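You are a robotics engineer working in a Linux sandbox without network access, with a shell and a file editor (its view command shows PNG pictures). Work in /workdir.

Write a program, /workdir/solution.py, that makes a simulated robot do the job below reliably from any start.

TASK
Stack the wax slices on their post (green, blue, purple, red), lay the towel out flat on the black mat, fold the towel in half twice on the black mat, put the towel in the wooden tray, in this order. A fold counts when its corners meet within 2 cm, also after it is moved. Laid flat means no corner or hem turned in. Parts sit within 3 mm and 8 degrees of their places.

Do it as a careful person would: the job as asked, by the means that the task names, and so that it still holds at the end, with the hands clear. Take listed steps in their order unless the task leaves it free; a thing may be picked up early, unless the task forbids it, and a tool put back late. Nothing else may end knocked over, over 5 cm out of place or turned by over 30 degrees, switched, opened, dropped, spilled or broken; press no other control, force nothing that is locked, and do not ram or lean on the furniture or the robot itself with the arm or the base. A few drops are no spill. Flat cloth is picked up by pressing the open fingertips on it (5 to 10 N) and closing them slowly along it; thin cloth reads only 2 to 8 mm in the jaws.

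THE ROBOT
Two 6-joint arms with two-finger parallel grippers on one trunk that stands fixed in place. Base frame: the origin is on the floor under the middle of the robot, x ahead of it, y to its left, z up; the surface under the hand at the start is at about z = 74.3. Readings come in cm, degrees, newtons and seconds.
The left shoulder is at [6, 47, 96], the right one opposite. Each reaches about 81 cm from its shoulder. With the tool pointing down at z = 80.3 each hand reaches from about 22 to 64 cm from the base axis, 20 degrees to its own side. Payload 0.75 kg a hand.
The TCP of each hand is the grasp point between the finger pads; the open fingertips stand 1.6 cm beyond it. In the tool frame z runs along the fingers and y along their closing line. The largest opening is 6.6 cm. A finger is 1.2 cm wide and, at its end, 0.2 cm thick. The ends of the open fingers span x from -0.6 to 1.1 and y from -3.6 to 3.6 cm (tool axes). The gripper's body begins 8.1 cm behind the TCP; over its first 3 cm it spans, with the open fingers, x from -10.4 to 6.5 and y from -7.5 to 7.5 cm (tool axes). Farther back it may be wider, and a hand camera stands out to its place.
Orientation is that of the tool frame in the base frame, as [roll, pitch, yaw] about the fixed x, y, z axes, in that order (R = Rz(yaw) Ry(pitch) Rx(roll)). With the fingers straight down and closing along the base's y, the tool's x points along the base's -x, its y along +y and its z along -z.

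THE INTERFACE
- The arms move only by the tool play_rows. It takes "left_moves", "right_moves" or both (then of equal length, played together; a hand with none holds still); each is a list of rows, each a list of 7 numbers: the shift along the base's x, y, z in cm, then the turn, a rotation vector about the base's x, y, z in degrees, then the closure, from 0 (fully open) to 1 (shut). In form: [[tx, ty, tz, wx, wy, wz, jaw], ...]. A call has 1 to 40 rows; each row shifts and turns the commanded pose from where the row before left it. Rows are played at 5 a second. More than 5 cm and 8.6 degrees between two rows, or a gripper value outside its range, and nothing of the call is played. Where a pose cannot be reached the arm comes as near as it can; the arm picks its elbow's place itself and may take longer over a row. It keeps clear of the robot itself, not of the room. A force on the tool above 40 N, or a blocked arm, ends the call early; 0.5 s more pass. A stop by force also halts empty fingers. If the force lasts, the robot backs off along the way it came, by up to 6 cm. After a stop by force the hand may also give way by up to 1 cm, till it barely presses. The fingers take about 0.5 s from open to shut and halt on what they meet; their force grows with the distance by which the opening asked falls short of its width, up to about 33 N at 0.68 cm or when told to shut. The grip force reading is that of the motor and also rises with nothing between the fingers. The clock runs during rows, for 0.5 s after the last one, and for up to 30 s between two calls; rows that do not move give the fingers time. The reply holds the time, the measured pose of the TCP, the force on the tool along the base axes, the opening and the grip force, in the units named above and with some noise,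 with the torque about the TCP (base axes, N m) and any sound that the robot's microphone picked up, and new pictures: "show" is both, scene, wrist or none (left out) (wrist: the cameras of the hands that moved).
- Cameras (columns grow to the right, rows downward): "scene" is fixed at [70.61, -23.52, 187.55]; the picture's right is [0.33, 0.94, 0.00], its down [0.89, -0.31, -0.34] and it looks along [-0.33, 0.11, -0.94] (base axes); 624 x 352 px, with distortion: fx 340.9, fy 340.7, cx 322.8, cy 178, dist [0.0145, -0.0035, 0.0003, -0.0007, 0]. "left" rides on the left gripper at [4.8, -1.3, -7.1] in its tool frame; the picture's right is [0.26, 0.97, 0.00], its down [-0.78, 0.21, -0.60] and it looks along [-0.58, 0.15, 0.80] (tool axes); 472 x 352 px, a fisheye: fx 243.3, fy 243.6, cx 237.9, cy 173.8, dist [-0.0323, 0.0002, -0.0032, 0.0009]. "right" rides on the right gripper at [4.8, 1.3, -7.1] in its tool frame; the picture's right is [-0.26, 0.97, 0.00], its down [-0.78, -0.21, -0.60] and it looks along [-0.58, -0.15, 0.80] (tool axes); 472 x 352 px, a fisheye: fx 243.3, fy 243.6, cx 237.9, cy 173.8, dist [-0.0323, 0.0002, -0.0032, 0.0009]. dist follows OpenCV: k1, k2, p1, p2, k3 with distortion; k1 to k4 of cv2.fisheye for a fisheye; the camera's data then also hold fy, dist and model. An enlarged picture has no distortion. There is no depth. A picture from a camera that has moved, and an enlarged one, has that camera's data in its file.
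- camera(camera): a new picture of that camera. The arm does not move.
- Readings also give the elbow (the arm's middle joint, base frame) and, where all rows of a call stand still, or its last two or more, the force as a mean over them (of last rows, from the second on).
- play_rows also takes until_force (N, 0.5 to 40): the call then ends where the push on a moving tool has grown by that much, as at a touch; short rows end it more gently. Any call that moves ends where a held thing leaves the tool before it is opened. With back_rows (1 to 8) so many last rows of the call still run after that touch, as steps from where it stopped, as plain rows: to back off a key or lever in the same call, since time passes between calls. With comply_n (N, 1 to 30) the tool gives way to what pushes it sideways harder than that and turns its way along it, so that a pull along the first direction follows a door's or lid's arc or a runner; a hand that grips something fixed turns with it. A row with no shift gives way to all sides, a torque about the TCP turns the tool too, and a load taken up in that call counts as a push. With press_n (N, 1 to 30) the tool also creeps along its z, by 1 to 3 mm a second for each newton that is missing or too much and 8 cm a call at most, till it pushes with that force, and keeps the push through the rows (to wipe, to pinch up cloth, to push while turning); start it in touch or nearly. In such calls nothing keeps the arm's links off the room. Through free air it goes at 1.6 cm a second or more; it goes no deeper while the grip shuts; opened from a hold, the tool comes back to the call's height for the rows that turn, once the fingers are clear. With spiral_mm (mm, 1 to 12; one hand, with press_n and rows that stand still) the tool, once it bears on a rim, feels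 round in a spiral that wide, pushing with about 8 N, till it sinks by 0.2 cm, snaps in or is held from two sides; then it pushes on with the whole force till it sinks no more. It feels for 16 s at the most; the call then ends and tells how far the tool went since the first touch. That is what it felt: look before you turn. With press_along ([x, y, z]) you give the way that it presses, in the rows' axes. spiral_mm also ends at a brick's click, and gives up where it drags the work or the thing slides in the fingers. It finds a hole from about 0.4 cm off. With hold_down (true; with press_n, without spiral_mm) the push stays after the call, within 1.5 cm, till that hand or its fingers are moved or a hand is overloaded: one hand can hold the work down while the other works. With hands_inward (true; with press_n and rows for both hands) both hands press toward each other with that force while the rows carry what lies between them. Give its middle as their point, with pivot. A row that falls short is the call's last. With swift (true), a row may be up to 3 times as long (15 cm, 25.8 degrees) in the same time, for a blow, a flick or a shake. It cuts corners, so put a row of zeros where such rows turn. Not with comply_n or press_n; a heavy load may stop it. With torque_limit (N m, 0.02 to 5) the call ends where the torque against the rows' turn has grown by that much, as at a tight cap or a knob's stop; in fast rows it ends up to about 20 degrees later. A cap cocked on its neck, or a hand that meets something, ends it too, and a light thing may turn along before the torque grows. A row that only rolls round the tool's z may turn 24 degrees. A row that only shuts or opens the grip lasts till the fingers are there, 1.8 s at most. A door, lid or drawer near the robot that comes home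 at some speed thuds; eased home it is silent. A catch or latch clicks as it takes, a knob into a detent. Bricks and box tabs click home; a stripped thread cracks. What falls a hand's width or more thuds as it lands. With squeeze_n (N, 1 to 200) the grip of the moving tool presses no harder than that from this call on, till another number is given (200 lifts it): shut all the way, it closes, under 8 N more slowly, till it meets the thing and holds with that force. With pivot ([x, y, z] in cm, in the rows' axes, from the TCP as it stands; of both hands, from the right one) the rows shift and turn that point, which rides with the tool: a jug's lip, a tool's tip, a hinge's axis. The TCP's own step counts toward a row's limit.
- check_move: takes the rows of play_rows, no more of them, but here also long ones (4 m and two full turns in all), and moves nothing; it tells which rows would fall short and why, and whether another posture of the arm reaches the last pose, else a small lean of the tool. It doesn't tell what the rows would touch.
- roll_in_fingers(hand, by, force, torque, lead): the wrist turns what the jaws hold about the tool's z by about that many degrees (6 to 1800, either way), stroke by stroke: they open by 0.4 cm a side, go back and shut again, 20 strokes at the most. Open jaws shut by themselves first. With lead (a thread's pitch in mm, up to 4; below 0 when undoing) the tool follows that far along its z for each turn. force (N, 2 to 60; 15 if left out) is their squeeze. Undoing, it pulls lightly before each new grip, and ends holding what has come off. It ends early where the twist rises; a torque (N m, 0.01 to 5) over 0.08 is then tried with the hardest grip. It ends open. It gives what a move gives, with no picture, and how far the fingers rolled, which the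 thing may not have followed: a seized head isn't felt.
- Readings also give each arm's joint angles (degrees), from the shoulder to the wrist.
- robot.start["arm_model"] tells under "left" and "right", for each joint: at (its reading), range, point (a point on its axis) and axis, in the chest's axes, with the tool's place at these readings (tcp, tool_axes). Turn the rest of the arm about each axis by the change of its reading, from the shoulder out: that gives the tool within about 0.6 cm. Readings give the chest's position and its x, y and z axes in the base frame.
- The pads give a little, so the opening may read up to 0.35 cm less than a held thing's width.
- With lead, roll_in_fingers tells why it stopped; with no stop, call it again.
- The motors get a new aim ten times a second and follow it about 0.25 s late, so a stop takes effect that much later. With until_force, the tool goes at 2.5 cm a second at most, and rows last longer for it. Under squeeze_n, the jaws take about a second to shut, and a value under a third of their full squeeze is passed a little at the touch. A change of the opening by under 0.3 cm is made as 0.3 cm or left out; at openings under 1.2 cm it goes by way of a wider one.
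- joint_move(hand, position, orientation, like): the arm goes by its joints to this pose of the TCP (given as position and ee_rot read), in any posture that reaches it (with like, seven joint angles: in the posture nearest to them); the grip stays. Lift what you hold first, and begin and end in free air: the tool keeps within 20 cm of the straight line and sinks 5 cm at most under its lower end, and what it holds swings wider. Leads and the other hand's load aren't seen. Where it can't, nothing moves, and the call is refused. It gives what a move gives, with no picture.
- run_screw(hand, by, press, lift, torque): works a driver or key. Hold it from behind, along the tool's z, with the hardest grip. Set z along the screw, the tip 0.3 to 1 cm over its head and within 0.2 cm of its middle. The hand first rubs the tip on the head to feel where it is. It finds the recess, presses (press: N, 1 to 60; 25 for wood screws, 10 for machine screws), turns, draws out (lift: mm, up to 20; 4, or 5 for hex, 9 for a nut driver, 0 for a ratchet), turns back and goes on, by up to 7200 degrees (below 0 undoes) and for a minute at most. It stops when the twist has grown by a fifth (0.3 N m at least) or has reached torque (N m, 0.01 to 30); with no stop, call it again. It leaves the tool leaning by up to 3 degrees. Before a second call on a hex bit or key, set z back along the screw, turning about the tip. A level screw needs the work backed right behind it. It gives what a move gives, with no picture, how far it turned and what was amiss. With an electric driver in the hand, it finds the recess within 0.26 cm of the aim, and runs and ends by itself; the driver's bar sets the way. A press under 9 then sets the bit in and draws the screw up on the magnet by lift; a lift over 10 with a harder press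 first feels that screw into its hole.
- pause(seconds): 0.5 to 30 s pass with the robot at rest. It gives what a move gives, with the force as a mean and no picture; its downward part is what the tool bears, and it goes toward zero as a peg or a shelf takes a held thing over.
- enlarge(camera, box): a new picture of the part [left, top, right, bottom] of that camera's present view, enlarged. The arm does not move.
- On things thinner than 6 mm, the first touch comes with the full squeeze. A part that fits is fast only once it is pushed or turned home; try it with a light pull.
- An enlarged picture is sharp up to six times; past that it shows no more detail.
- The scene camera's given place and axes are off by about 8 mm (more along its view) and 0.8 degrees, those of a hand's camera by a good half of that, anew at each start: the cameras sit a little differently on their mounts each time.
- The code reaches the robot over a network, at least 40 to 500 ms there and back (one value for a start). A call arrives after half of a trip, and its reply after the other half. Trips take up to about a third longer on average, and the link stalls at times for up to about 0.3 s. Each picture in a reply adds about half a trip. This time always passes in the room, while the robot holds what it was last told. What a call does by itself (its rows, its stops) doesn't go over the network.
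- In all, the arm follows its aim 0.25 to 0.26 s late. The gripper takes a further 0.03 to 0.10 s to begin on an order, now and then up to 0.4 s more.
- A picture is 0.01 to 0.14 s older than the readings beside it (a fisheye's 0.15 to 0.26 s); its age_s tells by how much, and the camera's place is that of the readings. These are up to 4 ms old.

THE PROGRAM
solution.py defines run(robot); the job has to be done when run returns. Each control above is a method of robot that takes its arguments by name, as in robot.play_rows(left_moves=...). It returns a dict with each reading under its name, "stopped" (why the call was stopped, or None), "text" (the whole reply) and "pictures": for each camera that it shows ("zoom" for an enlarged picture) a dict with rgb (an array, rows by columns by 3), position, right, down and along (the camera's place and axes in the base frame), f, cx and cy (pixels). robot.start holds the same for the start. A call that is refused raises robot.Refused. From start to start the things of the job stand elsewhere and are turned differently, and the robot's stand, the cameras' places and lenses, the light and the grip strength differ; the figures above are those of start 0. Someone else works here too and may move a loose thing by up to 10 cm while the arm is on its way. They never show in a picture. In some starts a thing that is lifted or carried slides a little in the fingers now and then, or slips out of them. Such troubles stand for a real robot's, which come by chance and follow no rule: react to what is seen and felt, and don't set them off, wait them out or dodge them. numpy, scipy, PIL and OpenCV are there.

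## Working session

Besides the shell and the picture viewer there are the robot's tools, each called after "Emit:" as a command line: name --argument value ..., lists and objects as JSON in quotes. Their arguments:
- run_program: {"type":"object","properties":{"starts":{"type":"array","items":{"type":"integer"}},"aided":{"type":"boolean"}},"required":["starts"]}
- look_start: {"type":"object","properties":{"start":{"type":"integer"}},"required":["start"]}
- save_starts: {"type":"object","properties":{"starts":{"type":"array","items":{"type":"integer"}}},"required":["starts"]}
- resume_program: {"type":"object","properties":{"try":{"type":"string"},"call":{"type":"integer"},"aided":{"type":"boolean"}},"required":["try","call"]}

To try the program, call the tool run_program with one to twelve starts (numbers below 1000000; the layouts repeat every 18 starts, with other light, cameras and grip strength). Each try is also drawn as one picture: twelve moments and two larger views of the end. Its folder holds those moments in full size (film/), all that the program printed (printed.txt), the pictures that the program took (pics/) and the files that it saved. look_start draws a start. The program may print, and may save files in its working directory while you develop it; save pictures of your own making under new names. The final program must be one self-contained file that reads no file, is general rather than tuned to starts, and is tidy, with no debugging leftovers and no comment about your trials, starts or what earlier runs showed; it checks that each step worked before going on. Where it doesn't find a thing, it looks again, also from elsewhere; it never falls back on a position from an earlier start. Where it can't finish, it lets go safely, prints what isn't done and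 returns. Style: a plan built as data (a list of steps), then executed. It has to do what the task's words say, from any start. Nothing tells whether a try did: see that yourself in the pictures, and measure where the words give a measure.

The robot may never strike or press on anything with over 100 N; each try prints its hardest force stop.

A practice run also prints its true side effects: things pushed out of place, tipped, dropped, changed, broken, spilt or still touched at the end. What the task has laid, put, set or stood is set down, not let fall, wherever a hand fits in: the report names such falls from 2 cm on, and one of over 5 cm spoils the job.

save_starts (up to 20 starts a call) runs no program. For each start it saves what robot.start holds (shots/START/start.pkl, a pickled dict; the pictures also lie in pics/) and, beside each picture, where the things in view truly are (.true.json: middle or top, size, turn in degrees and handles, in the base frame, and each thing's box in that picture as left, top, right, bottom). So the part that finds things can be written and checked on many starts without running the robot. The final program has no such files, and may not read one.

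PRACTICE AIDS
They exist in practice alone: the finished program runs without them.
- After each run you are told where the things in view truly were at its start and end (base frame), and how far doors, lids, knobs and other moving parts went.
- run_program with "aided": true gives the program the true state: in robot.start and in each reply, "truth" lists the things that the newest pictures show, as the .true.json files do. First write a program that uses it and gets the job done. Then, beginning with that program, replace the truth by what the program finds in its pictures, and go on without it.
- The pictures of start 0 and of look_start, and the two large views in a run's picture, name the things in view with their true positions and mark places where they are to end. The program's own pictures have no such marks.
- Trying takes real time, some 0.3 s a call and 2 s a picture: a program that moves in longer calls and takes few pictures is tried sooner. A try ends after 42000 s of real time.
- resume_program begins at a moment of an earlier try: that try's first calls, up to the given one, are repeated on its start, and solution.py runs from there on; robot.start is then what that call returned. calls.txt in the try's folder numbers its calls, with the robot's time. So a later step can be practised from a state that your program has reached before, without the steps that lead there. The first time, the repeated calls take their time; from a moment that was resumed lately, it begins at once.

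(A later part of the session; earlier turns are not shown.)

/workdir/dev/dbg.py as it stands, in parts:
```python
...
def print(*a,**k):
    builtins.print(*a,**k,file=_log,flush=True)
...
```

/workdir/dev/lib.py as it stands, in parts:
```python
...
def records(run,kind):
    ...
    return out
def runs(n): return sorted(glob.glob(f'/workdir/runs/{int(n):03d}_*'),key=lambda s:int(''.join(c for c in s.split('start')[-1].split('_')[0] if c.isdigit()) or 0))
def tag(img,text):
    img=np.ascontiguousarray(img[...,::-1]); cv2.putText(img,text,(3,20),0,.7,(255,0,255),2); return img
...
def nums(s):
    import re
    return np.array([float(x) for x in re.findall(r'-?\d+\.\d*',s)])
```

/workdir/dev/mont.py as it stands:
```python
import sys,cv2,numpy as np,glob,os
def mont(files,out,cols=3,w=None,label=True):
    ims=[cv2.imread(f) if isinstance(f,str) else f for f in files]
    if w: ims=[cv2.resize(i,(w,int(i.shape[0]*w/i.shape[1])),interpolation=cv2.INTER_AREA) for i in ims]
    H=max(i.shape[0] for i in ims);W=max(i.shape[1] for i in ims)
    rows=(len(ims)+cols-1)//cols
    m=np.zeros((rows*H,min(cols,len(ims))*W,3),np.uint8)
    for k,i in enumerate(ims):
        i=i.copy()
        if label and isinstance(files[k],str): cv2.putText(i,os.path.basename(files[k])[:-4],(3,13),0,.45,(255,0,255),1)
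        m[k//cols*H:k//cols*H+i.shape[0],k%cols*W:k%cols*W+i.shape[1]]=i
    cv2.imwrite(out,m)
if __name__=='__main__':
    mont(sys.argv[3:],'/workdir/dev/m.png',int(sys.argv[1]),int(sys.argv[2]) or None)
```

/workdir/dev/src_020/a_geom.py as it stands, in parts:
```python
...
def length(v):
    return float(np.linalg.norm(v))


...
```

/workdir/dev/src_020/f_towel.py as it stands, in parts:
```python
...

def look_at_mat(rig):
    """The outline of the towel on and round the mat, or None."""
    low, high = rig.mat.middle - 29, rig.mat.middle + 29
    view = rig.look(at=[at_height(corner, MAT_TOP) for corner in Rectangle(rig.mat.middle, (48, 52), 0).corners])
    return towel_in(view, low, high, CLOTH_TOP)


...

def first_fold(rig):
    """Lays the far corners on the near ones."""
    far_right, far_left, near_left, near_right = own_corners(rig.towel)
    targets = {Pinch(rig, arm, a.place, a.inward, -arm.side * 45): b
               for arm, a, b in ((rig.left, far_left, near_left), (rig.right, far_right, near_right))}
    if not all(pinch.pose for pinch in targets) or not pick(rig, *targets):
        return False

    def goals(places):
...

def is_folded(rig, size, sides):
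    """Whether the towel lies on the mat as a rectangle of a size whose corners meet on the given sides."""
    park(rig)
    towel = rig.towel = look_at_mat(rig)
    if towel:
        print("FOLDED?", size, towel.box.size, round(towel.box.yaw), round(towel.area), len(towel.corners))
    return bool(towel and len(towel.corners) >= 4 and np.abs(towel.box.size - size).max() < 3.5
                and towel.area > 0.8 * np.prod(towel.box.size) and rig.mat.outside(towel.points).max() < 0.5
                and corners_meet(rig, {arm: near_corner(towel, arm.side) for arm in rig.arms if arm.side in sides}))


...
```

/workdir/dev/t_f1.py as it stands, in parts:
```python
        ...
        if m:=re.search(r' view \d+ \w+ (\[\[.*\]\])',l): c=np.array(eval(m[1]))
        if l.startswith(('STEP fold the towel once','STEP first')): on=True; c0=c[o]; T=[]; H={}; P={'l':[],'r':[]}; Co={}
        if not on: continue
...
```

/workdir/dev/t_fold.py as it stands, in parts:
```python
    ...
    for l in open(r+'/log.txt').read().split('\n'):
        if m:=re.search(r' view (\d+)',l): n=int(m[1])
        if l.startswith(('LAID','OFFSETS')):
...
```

View /workdir/dev/m.png

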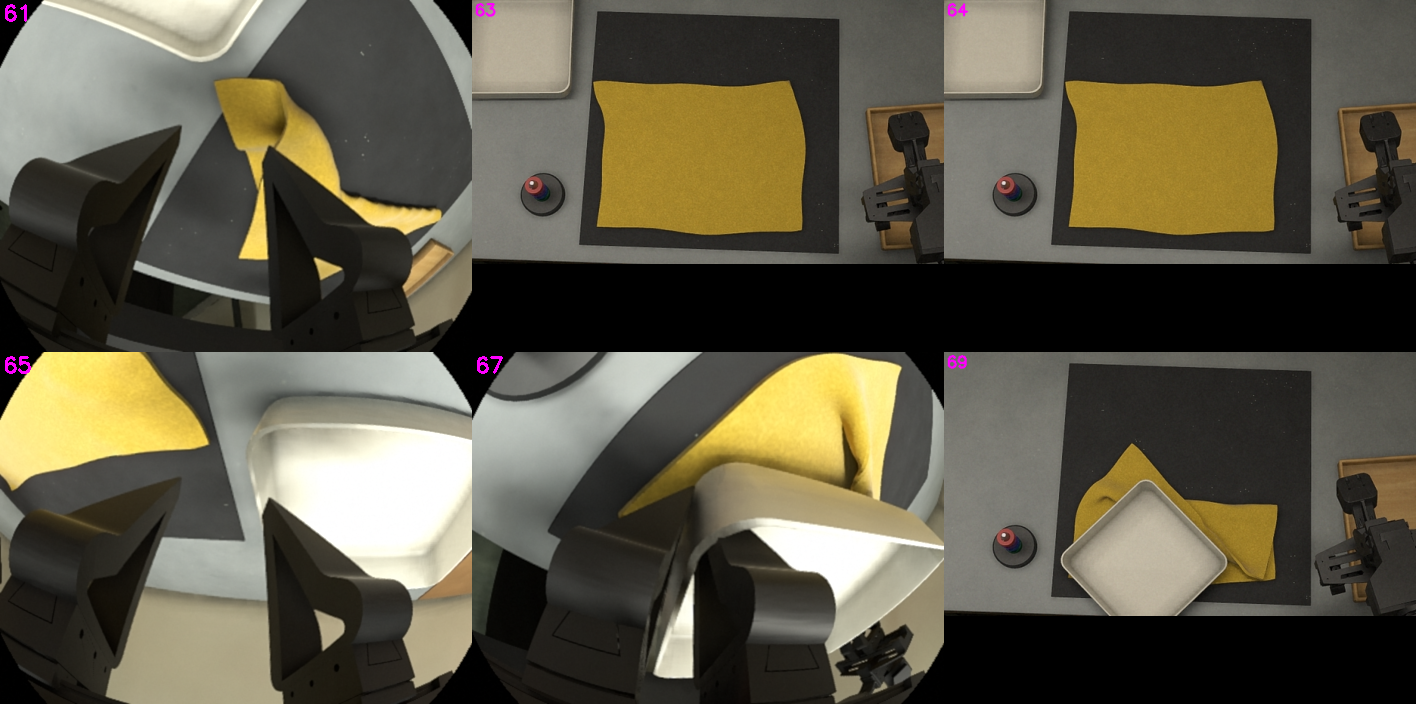

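```bash
cd /workdir/dev; cat > t_o.py <<'E'
from lib import *
import re,collections
O=collections.defaultdict(list)
for b in (18,19,20):
  for run in runs(b):
    step=''; last={}
    for l in open(run+'/log.txt'):
        if l.startswith('STEP'): step=l[5:].strip()
        if "'press_along'" in l and 'start70' not in run:
            O[step].append(float(re.search(r'op ([\d.]+)',l)[1]))
for k,v in O.items(): print(k,len(v),np.sort(v)[-28:])
print('fold 1: attempt, hold-spot, opening, result')
for run in runs(20)+runs(19):
    H={}
    for l in open(run+'/log.txt'):
        if l.startswith('STEP'): step=l; H={} ; T=[]
        if l.startswith('HOLD'): H[l.split()[2]]=(int(l.split()[1]),nums(l)[[0,1,4]].round(1).tolist())
        if l.startswith('TARGET'): n=nums(l); T.append((n[2:]-n[:2]).round(1).tolist() if len(n)==4 else None)
        if l.startswith('OFFSETS fold_the_towel_once') and 'once' in step and H:
            n=nums(l)
            if max(length(n[:2]),length(n[3:5]))>2.15 or H['left'][0] or H['right'][0]: print(run[-2:],n[:3],n[3:6],H['left'],H['right'],T)
            H={}
E
python3 -W ignore t_o.py; grep -h -A3 -E "^BUNCH left" ../runs/020_start6[18]/log.txt | grep -E "BUNCH left|GAP left" | cut -c1-150 | head -40
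```

```text
lay the towel out flat 1170 [0.82 0.82 0.82 0.84 0.85 0.88 1.02 1.04 1.06 1.06 1.08 1.1  1.12 1.12 1.13 1.15 1.25 1.37 2.49 2.75 2.77 2.95 3.26 3.4  4.   4.   5.17 5.17]
fold the towel once 256 [0.3  0.3  0.3  0.3  0.3  0.3  0.3  0.3  0.31 0.31 0.31 0.31 0.32 0.32 0.32 0.33 0.33 0.34 0.34 0.34 0.36 0.36 0.38 0.38 0.4  0.42 0.43 2.59]
fold the towel again 92 [0.44 0.44 0.44 0.45 0.45 0.45 0.45 0.46 0.46 0.46 0.46 0.46 0.48 0.48 0.49 0.49 0.49 0.51 0.53 0.54 0.57 0.59 0.62 0.63 0.66 0.7  0.73 0.78]
put the towel in the tray 36 [0.8  0.8  0.81 0.81 0.81 0.82 0.82 0.82 0.82 0.83 0.85 0.85 0.86 0.86 0.88 0.88 0.89 0.89 0.9  0.93 0.94 0.96 0.96 0.98 0.99 1.   1.   1.04]
fold 1: attempt, hold-spot, opening, result
55 [-0.3 -0.4  0.9] [-1.5  0.4  0.2] (0, [-1.4, -2.0, 0.2]) (1, [-2.2, 2.1, 0.2]) [[0.6, -1.1], [-0.4, 0.6]]
58 [-1.2  0.6  0. ] [-3.3  1.7  0. ] (0, [-2.2, -1.8, 0.3]) (0, [-1.8, 2.1, 0.2]) [None, [1.2, 0.1]]
58 [-0.6 -0.2  0.6] [-2.  3.  0.] (0, [-2.0, -2.1, 0.3]) (0, [-1.6, 2.2, 0.2]) [[-0.4, -0.9], [0.5, 0.3]]
58 [ 0.5 -1.1  0.5] [-0.6  2.2  0.7] (0, [-1.8, -2.0, 0.3]) (0, [-2.1, 2.2, 0.3]) [[0.8, -0.9], [1.4, 0.2]]
58 [-0.5  0.5  0.6] [-1.9  1.6 -0.1] (0, [-1.7, -2.5, 0.3]) (0, [-2.1, 1.9, 0.2]) [[-0.2, -1.2], [0.9, 0.2]]
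58 [-0.9  1.4  0.4] [-2.2  2.5  0. ] (0, [-1.9, -1.8, 0.2]) (0, [-2.0, 2.4, 0.2]) [None, [1.1, 0.1]]
65 [-2.1  0.7  0.3] [-3.   1.5 -0.2] (0, [-1.7, -2.2, 0.2]) (0, [-1.0, 2.6, 0.2]) [[-0.1, -0.8], [-0.5, 0.5]]
65 [-3.4  3.6  0.2] [-6.1 10.6 -0.3] (0, [-1.2, -2.5, 0.3]) (0, [-1.4, 2.5, 0.3]) [None, [-0.1, 0.6]]
68 [0.  0.3 0.8] [0.3 2.  1.4] (2, [-3.2, -3.2, 0.4]) (0, [-2.3, 2.0, 0.3]) [None, [1.4, 0.2]]
70 [25.  -9.8  0.5] [-0.6  2.4  1.7] (0, [-1.1, -2.3, 1.5]) (0, [-2.5, 1.7, 0.3]) [None, [0.5, 0.3]]
12 [-2.8 -0.4  0.1] [-1.1  1.   0.8] (0, [-2.2, -1.5, 0.2]) (0, [-1.7, 2.4, 0.2]) [[0.5, -0.9], [0.1, -0.2]]
12 [-3.2  0.4  0. ] [-2.3  1.6  0. ] (0, [-1.5, -2.3, 0.3]) (0, [-2.5, 2.0, 0.3]) [[-0.2, -0.6], [1.4, 0.3]]
14 [-1.2  1.6  0.4] [-1.   3.1  0.7] (0, [-2.2, -2.0, 0.3]) (0, [-2.0, 2.3, 0.3]) [None, [0.8, -0.1]]
17 [-0.9  0.6  1.1] [-0.6  1.4  0.9] (1, [-2.0, -2.9, 0.3]) (0, [-2.0, 2.1, 0.3]) [[0.8, 0.1], [0.2, 0.5]]
19 [-1.7 -0.9 -0.6] [-2.6  0.9 -0.1] (0, [-1.7, -2.3, 0.2]) (0, [-1.9, 1.6, 0.3]) [[1.0, -1.3], None]
19 [-0.1  1.9  0. ] [-0.8  2.7 -0.1] (0, [-1.8, -2.0, 0.2]) (0, [-2.1, 1.9, 0.2]) [None, [1.2, 1.4]]
BUNCH left [30.97  8.  ] [ 0.67 -0.74] [[30.69, 8.12], [31.49, 7.79]]
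BUNCH left [30.96  7.83] [ 0.67 -0.74] [[30.75, 7.89], [31.34, 8.06]]
BUNCH left [31.01  8.12] [ 0.65 -0.76] [[30.84, 8.3], [31.24, 7.09], [31.65, 8.03], [31.21, 6.99]]
GAP left 1.37 [[30.75, 7.89], [31.34, 8.06]]
BUNCH left [29.28  8.4 ] [ 0.7  -0.71] [[29.33, 8.51], [29.41, 8.01]]
BUNCH left [29.3   8.35] [ 0.7  -0.71] [[29.32, 8.53], [29.56, 7.69]]
BUNCH left [30.55  9.27] [ 0.72 -0.7 ] [[30.32, 9.6], [29.31, 8.53], [29.29, 8.42], [30.3, 9.46]]
GAP left 2.05 [[29.32, 8.53], [29.56, 7.69]]
BUNCH left [29.07  8.94] [ 0.7  -0.72] [[28.98, 9.03]]
BUNCH left [29.15  8.08] [ 0.7  -0.72] [[29.06, 8.17], [29.7, 8.52]]
BUNCH left [29.71  8.93] [ 0.68 -0.74] [[30.72, 8.14], [29.53, 9.25], [29.0, 8.12], [29.58, 9.15]]
GAP left 2.08 [[29.06, 8.17], [29.7, 8.52], [29.54, 7.17]]
BUNCH left [30.04  7.05] [ 0.69 -0.72] [[29.86, 7.22], [30.85, 7.35]]
BUNCH left [30.72  7.2 ] [ 0.69 -0.72] [[30.79, 7.38], [30.27, 6.82]]
BUNCH left [30.88  7.71] [ 0.65 -0.76] [[30.7, 8.01], [31.25, 6.69], [30.23, 6.93], [30.77, 7.34]]
GAP left 1.43 [[30.79, 7.38], [30.27, 6.82], [31.53, 7.5]]
BUNCH left [32.88 15.36] [ 0.68 -0.73] [[32.82, 15.71], [32.69, 15.53]]
BUNCH left [30.86 15.74] [ 0.72 -0.69] [[30.83, 15.83], [31.08, 15.34]]
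BUNCH left [30.28  8.26] [ 0.72 -0.69] [[30.19, 8.29], [30.73, 7.32]]
BUNCH left [30.2   7.99] [ 0.74 -0.67] [[30.21, 8.21], [31.29, 9.29], [30.05, 7.9], [31.27, 9.08]]
GAP left 2.04 [[30.19, 8.29], [30.73, 7.32], [29.99, 7.52]]
BUNCH left [29.84 15.96] [ 0.72 -0.69] [[29.91, 16.03], [30.77, 15.81]]
BUNCH left [29.67  7.82] [ 0.72 -0.69] [[30.84, 7.34], [29.61, 7.83]]
BUNCH left [30.78  9.01] [ 0.73 -0.69] [[30.44, 9.22], [29.63, 7.74], [30.23, 7.63], [30.11, 7.74]]
GAP left 1.92 [[30.84, 7.34], [29.61, 7.83]]
BUNCH left [34.5  17.34] [ 0.61 -0.79] [[34.33, 17.53], [34.26, 16.95]]
BUNCH left [32.36  7.85] [ 0.61 -0.79] [[32.35, 7.92], [32.55, 7.89]]
BUNCH left [32.66  8.03] [ 0.62 -0.79] [[32.05, 8.21], [32.43, 7.42], [32.23, 7.87], [32.62, 8.38]]
GAP left 1.75 [[32.35, 7.92], [32.55, 7.89], [31.68, 6.91]]
```

```bash
cd /workdir/dev; cat > t58.py <<'E'
from lib import *
import re
ims=[]
for run,ks in (('020_start58',range(8)),('020_start65',(0,1))):
    L=open('/workdir/runs/'+run+'/log.txt').read().split('STEP fold the towel once')[1:]
    V={r['n']:r for r in records('/workdir/runs/'+run,'view') if r['by'][0]=='first_fold' or r['by'][:2]==['look_at_mat','is_folded']}
    for k in ks:
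        t=L[k][:L[k].index('OFFSETS')+80]; ns=[int(n) for n in re.findall(r'view (\d+)',t) if int(n) in V][:3]
        print(run[-2:],k,re.search(r'B-A.*D-A',t)[0])
        if k in (0,4,5) :
          for l in t[t.index('HOLD'):t.index('DID')].split('\n'):
            if ' r n=' in l or 'right' in l: print('    ',l[:150])
        if k!=2 and k!=7: ims+=[tag(cv2.resize(V[n]['view'].rgb,(300,224) if V[n]['arm'] else (300,170),interpolation=cv2.INTER_AREA),f'{run[-2:]} {k}') for n in ns]
mont(ims,'m.png',6)
E
python3 -W ignore t58.py
```

```text
58 0 B-A [-1.2  0.6  0. ] C-D [-3.3  1.7  0. ] D-A
     HOLD 0 right [-1.82  2.11] [-0.69  0.72] 0.23
       #250 t=413.2 rt=2520 r n=21 at [ 41.5  -16.54  77.88] f=-220 l=20 err [-0.09  0.39  1.45  0.74  2.57  1.25] F [ 6.   5.1 -3.1] op 0.23 gf 33.0  
       #252 view 79 right [[41.0, -17.0, 78.1], [38.4, -20.1, 74.6], [35.6, 15.6, 74.9], [38.7, 14.7, 78.6]] 0.46 78.7
       #253 t=414.6 rt=2534 r n=3 at [ 39.91 -16.62  77.11] f=-220 l=21 err [ 0.27  0.13  0.3  -0.11 -0.52  0.55] F [ 6.2  6.2 -3.5] op 0.23 gf 32.9  
       #254 t=415.6 rt=2541 r n=2 at [ 39.86 -16.54  76.85] f=-221 l=22 err [ 0.22  0.22  0.94  0.91 -0.87 -0.35] F [1.1 2.7 3.6] op 0.23 gf 32.9  
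       #255 t=417.1 rt=2554 r n=5 at [ 39.56 -17.06  77.26] f=-221 l=21 err [-0.09 -0.3  -0.32 -0.23  0.1  -0.16] F [ 4.7  4.1 -3.7] op 6.58 gf 0.1  
       #256 t=419.3 rt=2559 r n=8 at [ 39.4  -17.33  85.82] f=-221 l=20 err [-0.26 -0.57 -0.75 -0.78  0.73 -0.44] F [-0.3 -1.8 -4.6] op 6.58 gf 0.1  
58 1 B-A [-0.6 -0.2  0.6] C-D [-2.  3.  0.] D-A
58 2 B-A [ 0.5 -1.1  0.5] C-D [-0.6  2.2  0.7] D-A
58 3 B-A [-0.5  0.5  0.6] C-D [-1.9  1.6 -0.1] D-A
58 4 B-A [-0.3 -0.4  1. ] C-D [0.2 1.  0.3] D-A
     HOLD 0 right [-2.24  2.09] [-0.72  0.69] 0.21
       #741 t=1266.0 rt=7274 r n=21 at [ 40.96 -17.68  78.11] f=-223 l=21 err [0.37 0.18 1.63 0.89 2.42 0.81] F [ 6.2  4.9 -4.4] op 0.21 gf 32.6  
       #743 view 234 right [[35.7, -20.9, 75.1], [40.2, -18.1, 78.4], [39.3, 13.4, 78.3], [36.6, 15.0, 74.6]] 0.52 79.6
       #744 t=1267.5 rt=7287 r n=4 at [ 37.55 -17.6   76.95] f=-223 l=22 err [ 0.27 -0.14  0.15 -0.19 -0.06  0.63] F [ 5.3  4.5 -2.6] op 0.21 gf 33.1  
       #745 t=1268.5 rt=7293 r n=2 at [ 37.49 -17.1   76.76] f=-223 l=24 err [ 0.25  0.34  0.84  0.93 -1.01 -0.13] F [1.3 0.7 3.1] op 0.21 gf 33.1  
       #746 t=1270.1 rt=7301 r n=5 at [ 37.17 -17.48  77.5 ] f=-223 l=23 err [-0.08 -0.04 -0.08  0.11 -0.35  0.05] F [ 3.5  3.  -4.4] op 6.57 gf 0.0  
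       #747 t=1272.2 rt=7304 r n=8 at [ 36.88 -17.68  86.1 ] f=-223 l=22 err [-0.38 -0.24 -0.47 -0.66  0.13  0.01] F [-0.8 -1.1 -4.5] op 6.57 gf 0.0  
58 5 B-A [-0.9  1.4  0.4] C-D [-2.2  2.5  0. ] D-A
     HOLD 0 right [-2.    2.35] [-0.66  0.75] 0.23
       #985 t=1656.5 rt=9035 r n=21 at [ 39.42 -17.32  78.02] f=-224 l=21 err [0.28 0.38 1.51 1.02 2.21 1.25] F [ 5.6  7.2 -3.4] op 0.21 gf 33.4  
       #987 view 315 right [[35.2, -20.9, 74.6], [38.6, -17.8, 78.5], [40.4, 14.6, 78.0], [36.4, 15.0, 74.6]] 0.51 78.8
       #988 t=1658.0 rt=9051 r n=4 at [ 37.3  -17.23  77.07] f=-224 l=23 err [ 0.23  0.12  0.27  0.06 -0.35  0.55] F [ 4.8  5.6 -1.9] op 0.21 gf 32.9  
       #989 t=1659.0 rt=9058 r n=2 at [ 37.32 -17.12  76.63] f=-225 l=23 err [ 0.27  0.23  0.72  0.63 -0.72 -0.21] F [2.3 3.3 2.8] op 0.21 gf 32.8  
       #990 t=1660.6 rt=9067 r n=5 at [ 36.84 -17.75  77.18] f=-225 l=22 err [-0.24 -0.4  -0.39 -0.9   0.49 -0.26] F [ 3.4  3.3 -3.5] op 6.57 gf 0.1  
       #991 t=1662.8 rt=9070 r n=8 at [ 36.8  -17.95  85.76] f=-225 l=21 err [-0.29 -0.6  -0.8  -1.16  0.86 -0.84] F [-0.6 -0.4 -4.2] op 6.57 gf 0.1  
58 6 B-A [0.3 0.5 0.4] C-D [0.4 1.6 2.1] D-A
58 7 B-A [ 1.9 -0.2  1.2] C-D [0.6 1.2 0.7] D-A
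65 0 B-A [-2.1  0.7  0.3] C-D [-3.   1.5 -0.2] D-A
     HOLD 0 right [-0.98  2.65] [-0.07  1.  ] 0.22
       #267 t=452.1 rt=2657 r n=27 at [ 43.29 -16.91  78.57] f=-197 l=20 err [ 0.34  0.44  2.08 -1.05  4.84  0.8 ] F [ 7.6  6.2 -3.9] op 0.22 gf 23.9  
       #269 view 84 right [[43.7, 13.7, 78.3], [40.1, 15.3, 74.6], [39.0, -20.7, 74.7], [42.7, -17.4, 79.0]] 0.51 79.4
       #270 t=454.1 rt=2676 r n=5 at [ 39.43 -16.95  77.09] f=-196 l=21 err [ 0.03 -0.18  0.29  0.04 -0.28  0.43] F [ 6.1  4.9 -3.4] op 0.22 gf 23.5  
       #271 t=455.1 rt=2686 r n=2 at [ 39.67 -16.84  76.74] f=-197 l=21 err [ 0.28 -0.07  0.83  0.34 -0.68 -0.41] F [0.2 0.6 4. ] op 0.22 gf 24.2  
       #272 t=456.7 rt=2701 r n=5 at [ 39.37 -17.08  77.34] f=-197 l=21 err [-0.03 -0.31 -0.21 -0.21 -0.11 -0.03] F [ 4.9  3.1 -3.7] op 6.59 gf 0.0  
       #273 t=458.9 rt=2706 r n=8 at [ 39.08 -17.15  86.  ] f=-197 l=20 err [-0.32 -0.38 -0.55 -0.47  0.55  0.25] F [ 0.   0.  -4.4] op 6.59 gf 0.0  
65 1 B-A [-3.4  3.6  0.2] C-D [-6.1 10.6 -0.3] D-A
```

View /workdir/dev/m.png

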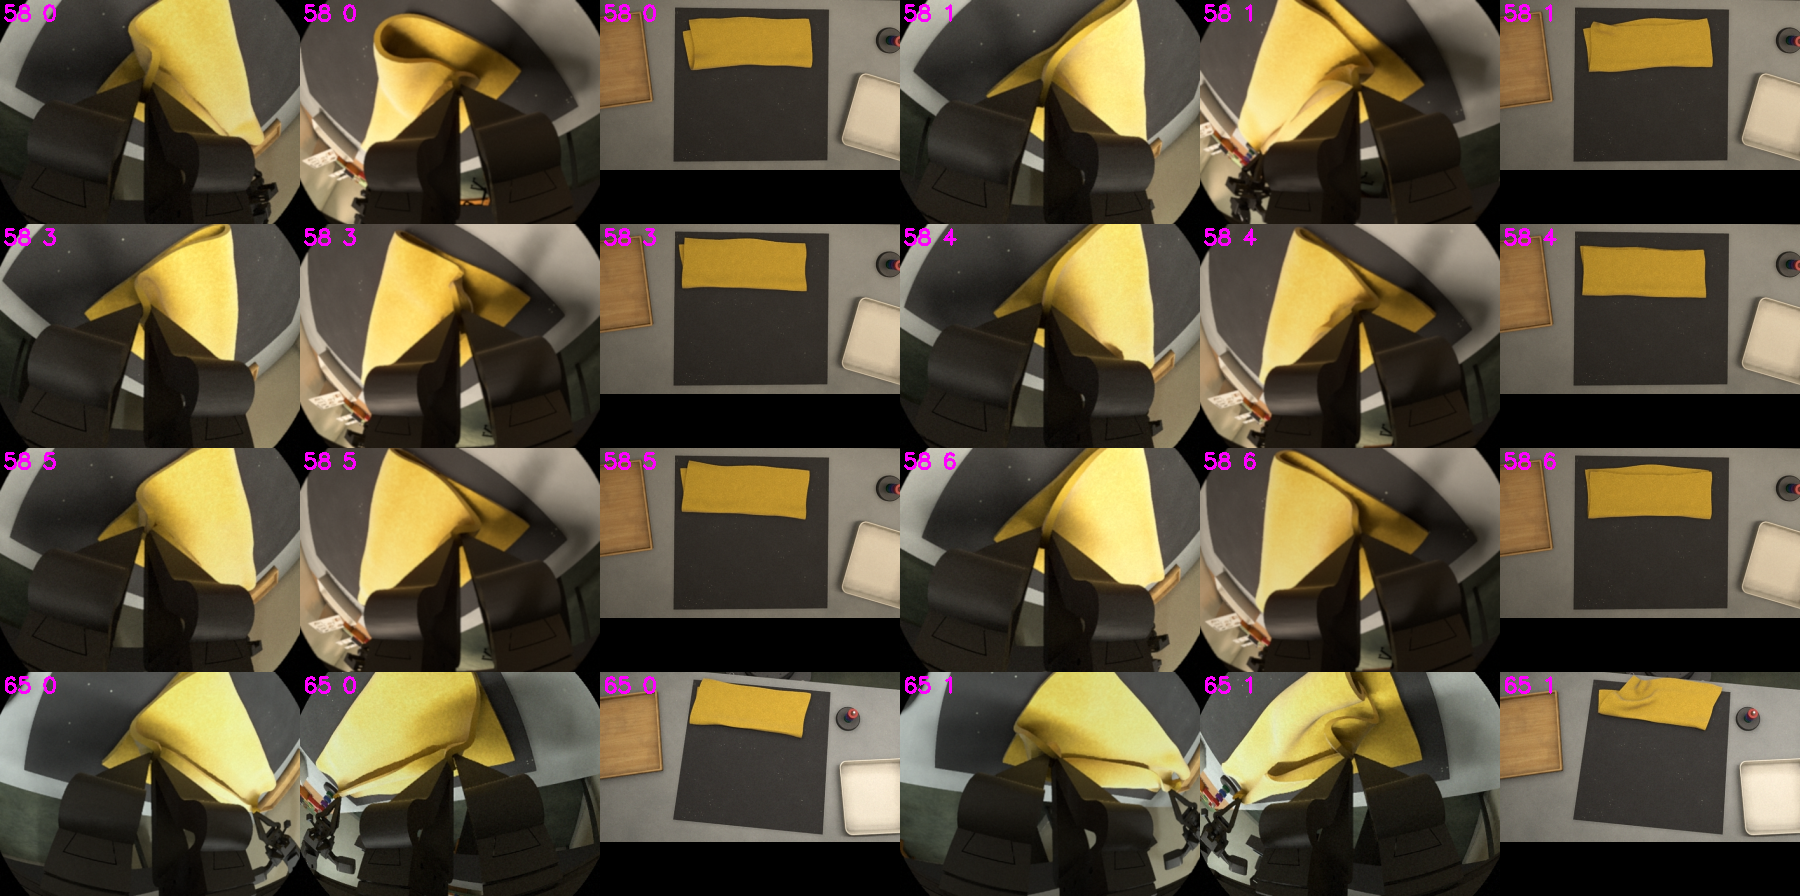

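```bash
cd /workdir/dev; ls -d src_* *sim* *elast* 2>/dev/null; grep -n -B1 -A2 "leg.at(" src_01[5-8]/f_towel.py | cut -c1-200; which gcc cc g++; python3 -c "import numba" ; python3 -c "import mujoco"
```

```text
src_010
src_011
src_013
src_014
src_015
src_016
src_017
src_018
src_019
src_020which: no gcc in (/usr/local/sbin:/usr/local/bin:/usr/sbin:/usr/bin:/sbin:/bin)
which: no cc in (/usr/local/sbin:/usr/local/bin:/usr/sbin:/usr/bin:/sbin:/bin)
which: no g++ in (/usr/local/sbin:/usr/local/bin:/usr/sbin:/usr/bin:/sbin:/bin)
Traceback (most recent call last):
  File "<string>", line 1, in <module>
    import numba
ModuleNotFoundError: No module named 'numba'
```

```bash
cd /workdir/dev; grep -n -A6 "places = \[target.place" src_018/f_towel.py | cut -c1-170; cat > chain.py <<'E'
import numpy as np,cv2,itertools
ARCS={'now':((0.2,4),(0.45,7.5),(0.68,3),(0.8,1),(0.9,.5)),
 'mid':((0.2,3.5),(0.45,5),(0.68,3),(0.8,1.3),(0.9,.5)),
 'low':((0.2,2.5),(0.45,3.5),(0.68,2.5),(0.8,1.3),(0.9,.5)),
 'lower':((0.2,1.5),(0.45,2),(0.68,1.5),(0.8,1),(0.9,.5)),
 'flat':((0.2,0),(0.45,0.5),(0.68,.5),(0.8,.5),(0.9,.5))}
cases=list(itertools.product(ARCS,(0,2),(1.6,2.5)))   # arc, riding high by, bending length
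N=27; P=np.zeros((len(cases),N,2)); P[:,:,0]=np.arange(N); V=np.zeros_like(P)
B=np.array([c[2]**3*981 for c in cases])[:,None,None]
def hand(t):
    u=np.clip((t-.8)/3,0,1); out=[]
    for a,e,_ in cases:
        p,h=np.array([(0,0),*ARCS[a],(1,0)]).T
        out.append([24*u,min(t/.6,1)*4.2*(1-u)+1.6*u+np.interp(u,p,h)+e*np.interp(u,(0,.3,.6,.9,1),(0,.3,1,1,.3))])
    return np.array(out)
dt=1/1500; shots=[]; T=np.arange(0,4.2,dt); ts=np.linspace(0,4.2,211); H=np.array([hand(t) for t in ts])
for k,t in enumerate(T):
    i=int(t/.02); h=H[i]+(H[i+1]-H[i])*(t/.02-i)
    c=P[:,2:]-2*P[:,1:-1]+P[:,:-2]; F=np.zeros_like(P); F[:,2:]-=c; F[:,1:-1]+=2*c; F[:,:-2]-=c
    V+=dt*(B*F+[0,-981]-8*V); Q=P+dt*V
    for it in range(14):
        Q[:,0]=h
        for o in (0,1):
            a,b=Q[:,o:-1:2],Q[:,o+1::2]; d=b-a; l=np.linalg.norm(d,axis=-1,keepdims=True); e=.5*d*(1-1/l); a+=e; b-=e
    pen=np.maximum(-Q[...,1],0); Q[...,1]+=pen; dx=Q[...,0]-P[...,0]; Q[...,0]-=np.clip(dx,-.8*pen,.8*pen); Q[:,0]=h
    V=(Q-P)/dt; P=Q
    if k%560==0 and t>1: shots.append(P.copy())
img=np.full((5*170,4*400,3),255,np.uint8)
for j,c in enumerate(cases):
    o=np.array([j%4*400+30,j//4*170+160])
    for n,s in enumerate(shots): cv2.polylines(img,[np.int32(o+s[j]*[12,-12])],False,(255-30*n,0,30*n),1,cv2.LINE_AA)
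    cv2.putText(img,str(c),tuple(map(int,o-[0,145])),0,.5,(0,0,0))
cv2.imwrite('m.png',img)
E
time python3 chain.py
```

```text
363:    places = [target.place + [0.6, 0] for target in targets.values()]
364-    rig.follow({arm: [Leg(arm, arm.aim, goal).at(part).but(shift=height * UP)
365-                      for part, height in ((0.2, 4), (0.5, 8), (0.75, 5.5), (0.88, 2.5), (0.88, 2.5))]
366-                for arm, goal in goals(places).items()}, step=2)
367-    for i, (pinch, target) in enumerate(targets.items()):
368-        below = towel_in(rig.look(pinch.arm), target.place - 8, target.place + 8, CLOTH_TOP, 0.08, 2.2)
369-        seen = below and below.corner_like(target.place, target.inward, 2.0)Traceback (most recent call last):
  File "/workdir/dev/chain.py", line 18, in <module>
    i=int(t/.02); h=H[i]+(H[i+1]-H[i])*(t/.02-i)
                          ~^^^^^
IndexError: index 211 is out of bounds for axis 0 with size 211

real	0m4.819s
user	0m4.847s
sys	0m0.024s
```

View /workdir/dev/m.png

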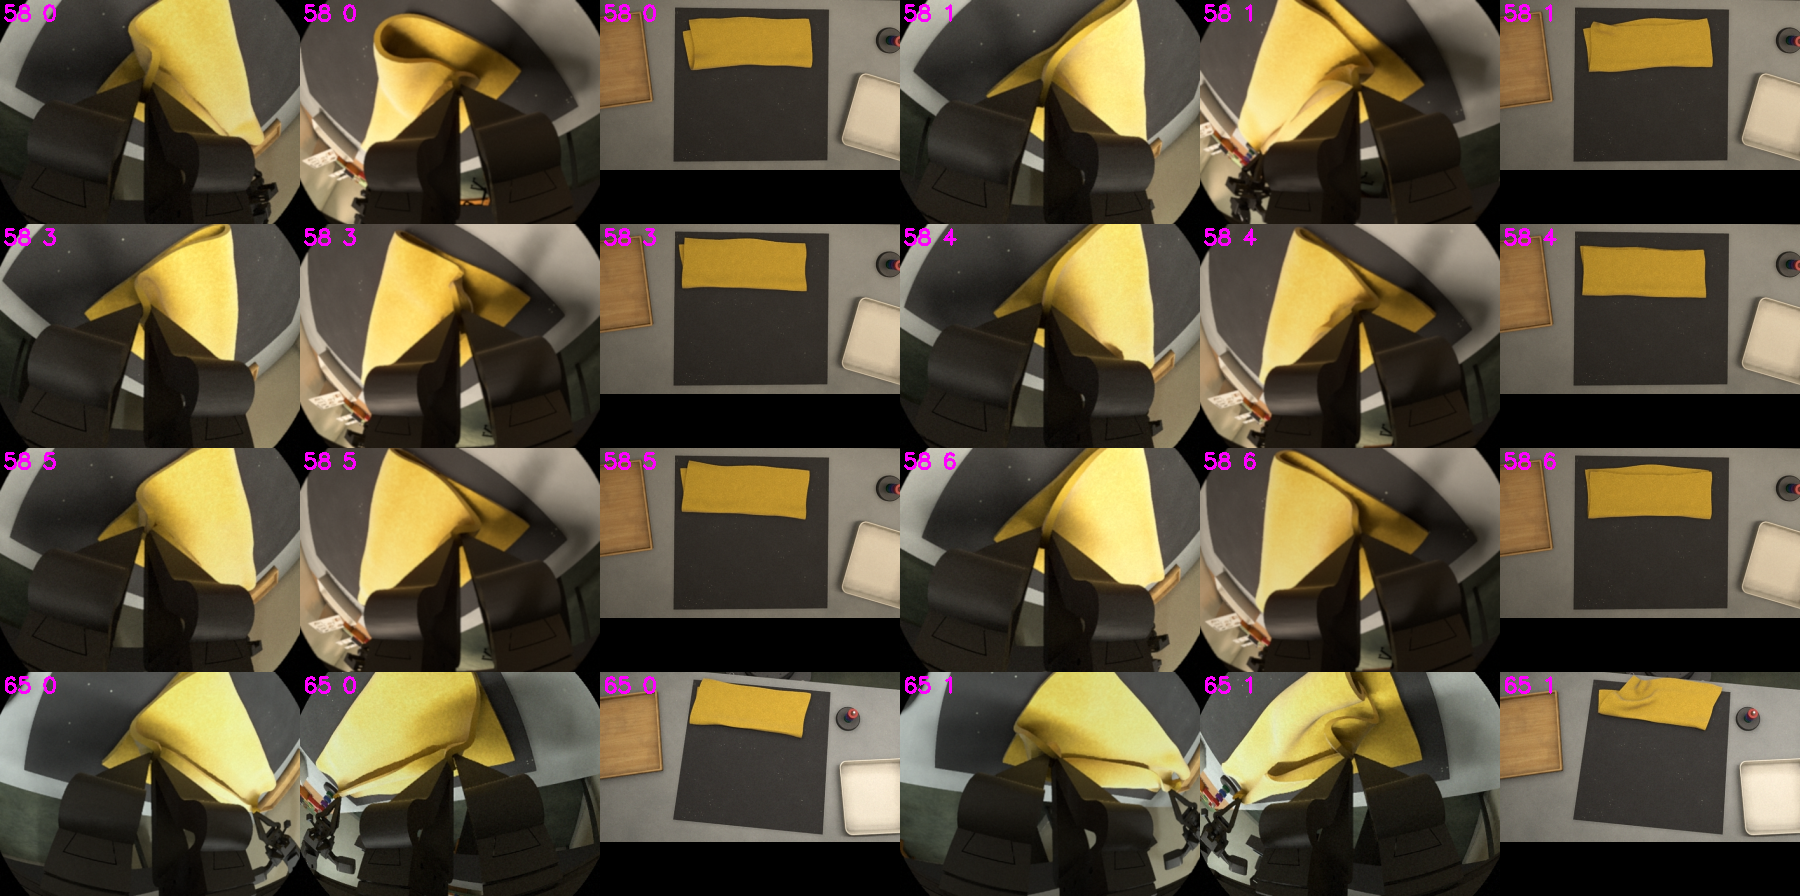

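```bash
cd /workdir/dev; sed -i 's/T=np.arange(0,4.2,dt)/T=np.arange(0,4.15,dt)/; s/        Q\[:,0\]=h$/        Q[:,0]=h; Q[:,1]=h+[np.sin(ang),-np.cos(ang)]/; s/    c=P\[:,2:\]/    ang=np.interp(t,(.8,2.2,3.5),(.9,.5,-.9))\n    c=P[:,2:]/' chain.py; python3 chain.py
```

```text
(no output)
```

View /workdir/dev/m.png

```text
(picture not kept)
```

```bash
cd /workdir/dev; ls; grep -l "state.pkl" *.py; grep -n -A3 "STEP fold the towel once" ../runs/020_start58/log.txt ../runs/020_start65/log.txt | grep " l n=" | cut -c1-120; sed -n 240,246p ../runs/020_start58/calls.txt | cut -c1-150; ls ../runs | tail -30 | head -8; ls ../runs | grep -v "_start[0-9]*$" | head
```

```text
build.sh
camerr.py
chain.py
clothonly.py
col.py
dbg.py
dbgmove.py
e1.py
e10.py
e11.py
e12.py
e13.py
e14.py
e15.py
e16.py
e2.py
e3.py
e4.py
e5.py
e6.py
e7.py
e8.py
e9.py
ed.py
f1.py
fitmodel.py
fric.py
insp.pkl
keys.py
lays.py
lib.py
m.png
m0.png
m1.png
mk_peer.py
mkkeys.py
mkresume.py
mock.py
mont.py
nocloth.py
noring.py
peer_17.pkl
pin.py
pl.py
pnp.pkl
pnp.py
resume.py
see.pkl
show.py
show2.py
src_010
src_011
src_013
src_014
src_015
src_016
src_017
src_018
src_019
src_020
sum.py
t16.py
t29.py
t58.py
t_b.py
t_b2.py
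t_b3.py
t_c.py
t_ev.py
t_ev2.py
t_ev3.py
t_ev4.py
t_f1.py
t_f2.py
t_fold.py
t_h.py
t_h2.py
t_insp.py
t_k.py
t_lay.py
t_lf.py
t_mat.py
t_mc.py
t_o.py
t_or.py
t_out.py
t_p2.py
t_post.py
t_pre.py
t_r1.py
t_r2.py
t_r3.py
t_ring.py
t_s.py
t_seat.py
t_see.py
t_see2.py
t_see3.py
t_set.py
t_t.py
t_tr.py
t_tr2.py
t_tr3.py
t_tray.py
t_tub.py
t_v.py
t_v2.py
t_vis.py
t_w.py
t_w0.py
t_w2.py
t_x.py
t_z.py
t_z2.py
t_z3.py
t_z4.py
tips.py
w.pkl
wd.py
z16.pkl
dbg.py
dbgmove.py
lib.py
mkresume.py
../runs/020_start58/log.txt-417-  #243 t=402.5 rt=2444 l n=16 at [62.02 20.2  81.79] f=-40 l=29 err [ 1.13  2.23 -0.07 -
../runs/020_start58/log.txt-613-  #342 t=567.3 rt=3466 l n=16 at [62.21 21.38 82.28] f=-41 l=25 err [ 1.35  2.45  0.18 -
../runs/020_start58/log.txt-941-  #531 t=914.0 rt=5541 l n=16 at [61.83 20.74 82.56] f=-33 l=23 err [ 1.62  2.78  0.34 -
../runs/020_start58/log.txt-1139-  #631 t=1083.4 rt=6397 l n=16 at [61.61 20.   82.62] f=-31 l=23 err [ 1.66  2.86  0.39
../runs/020_start58/log.txt-1321-  #734 t=1255.3 rt=7201 l n=16 at [62.66 20.37 82.03] f=-29 l=27 err [ 1.64  2.94  0.04
../runs/020_start58/log.txt-1736-  #978 t=1645.6 rt=8975 l n=16 at [62.23 18.32 81.4 ] f=-40 l=34 err [ 0.84  1.91 -0.03
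../runs/020_start58/log.txt-1900-  #1063 t=1782.6 rt=9676 l n=16 at [62.15 20.31 81.57] f=-47 l=30 err [ 1.45  2.78 -0.1
../runs/020_start58/log.txt-2287-  #1293 t=2191.9 rt=11951 l n=16 at [64.7  21.31 81.23] f=-31 l=39 err [ 1.79  3.17  0.
../runs/020_start65/log.txt-442-  #260 t=439.7 rt=2548 l n=16 at [63.68 17.67 80.73] f=-28 l=39 err [ 0.88  2.07 -0.05  
../runs/020_start65/log.txt-613-  #353 t=597.3 rt=3518 l n=16 at [62.68 18.72 82.13] f=-8 l=30 err [ 1.19  1.69  0.36  0
../runs/020_start65/log.txt-835-  #475 t=849.6 rt=4962 l n=16 at [62.96 20.18 82.19] f=-11 l=30 err [1.48 2.39 0.44 0.91
240 398.3 s play_rows
241 398.4 s enlarge
242 398.5 s enlarge
243 402.5 s play_rows
244 402.6 s camera
245 402.7 s camera
246 404.3 s play_rows
018_start4
018_start5
018_start6
018_start7
018_start8
018_start9
019_start12
019_start13
```

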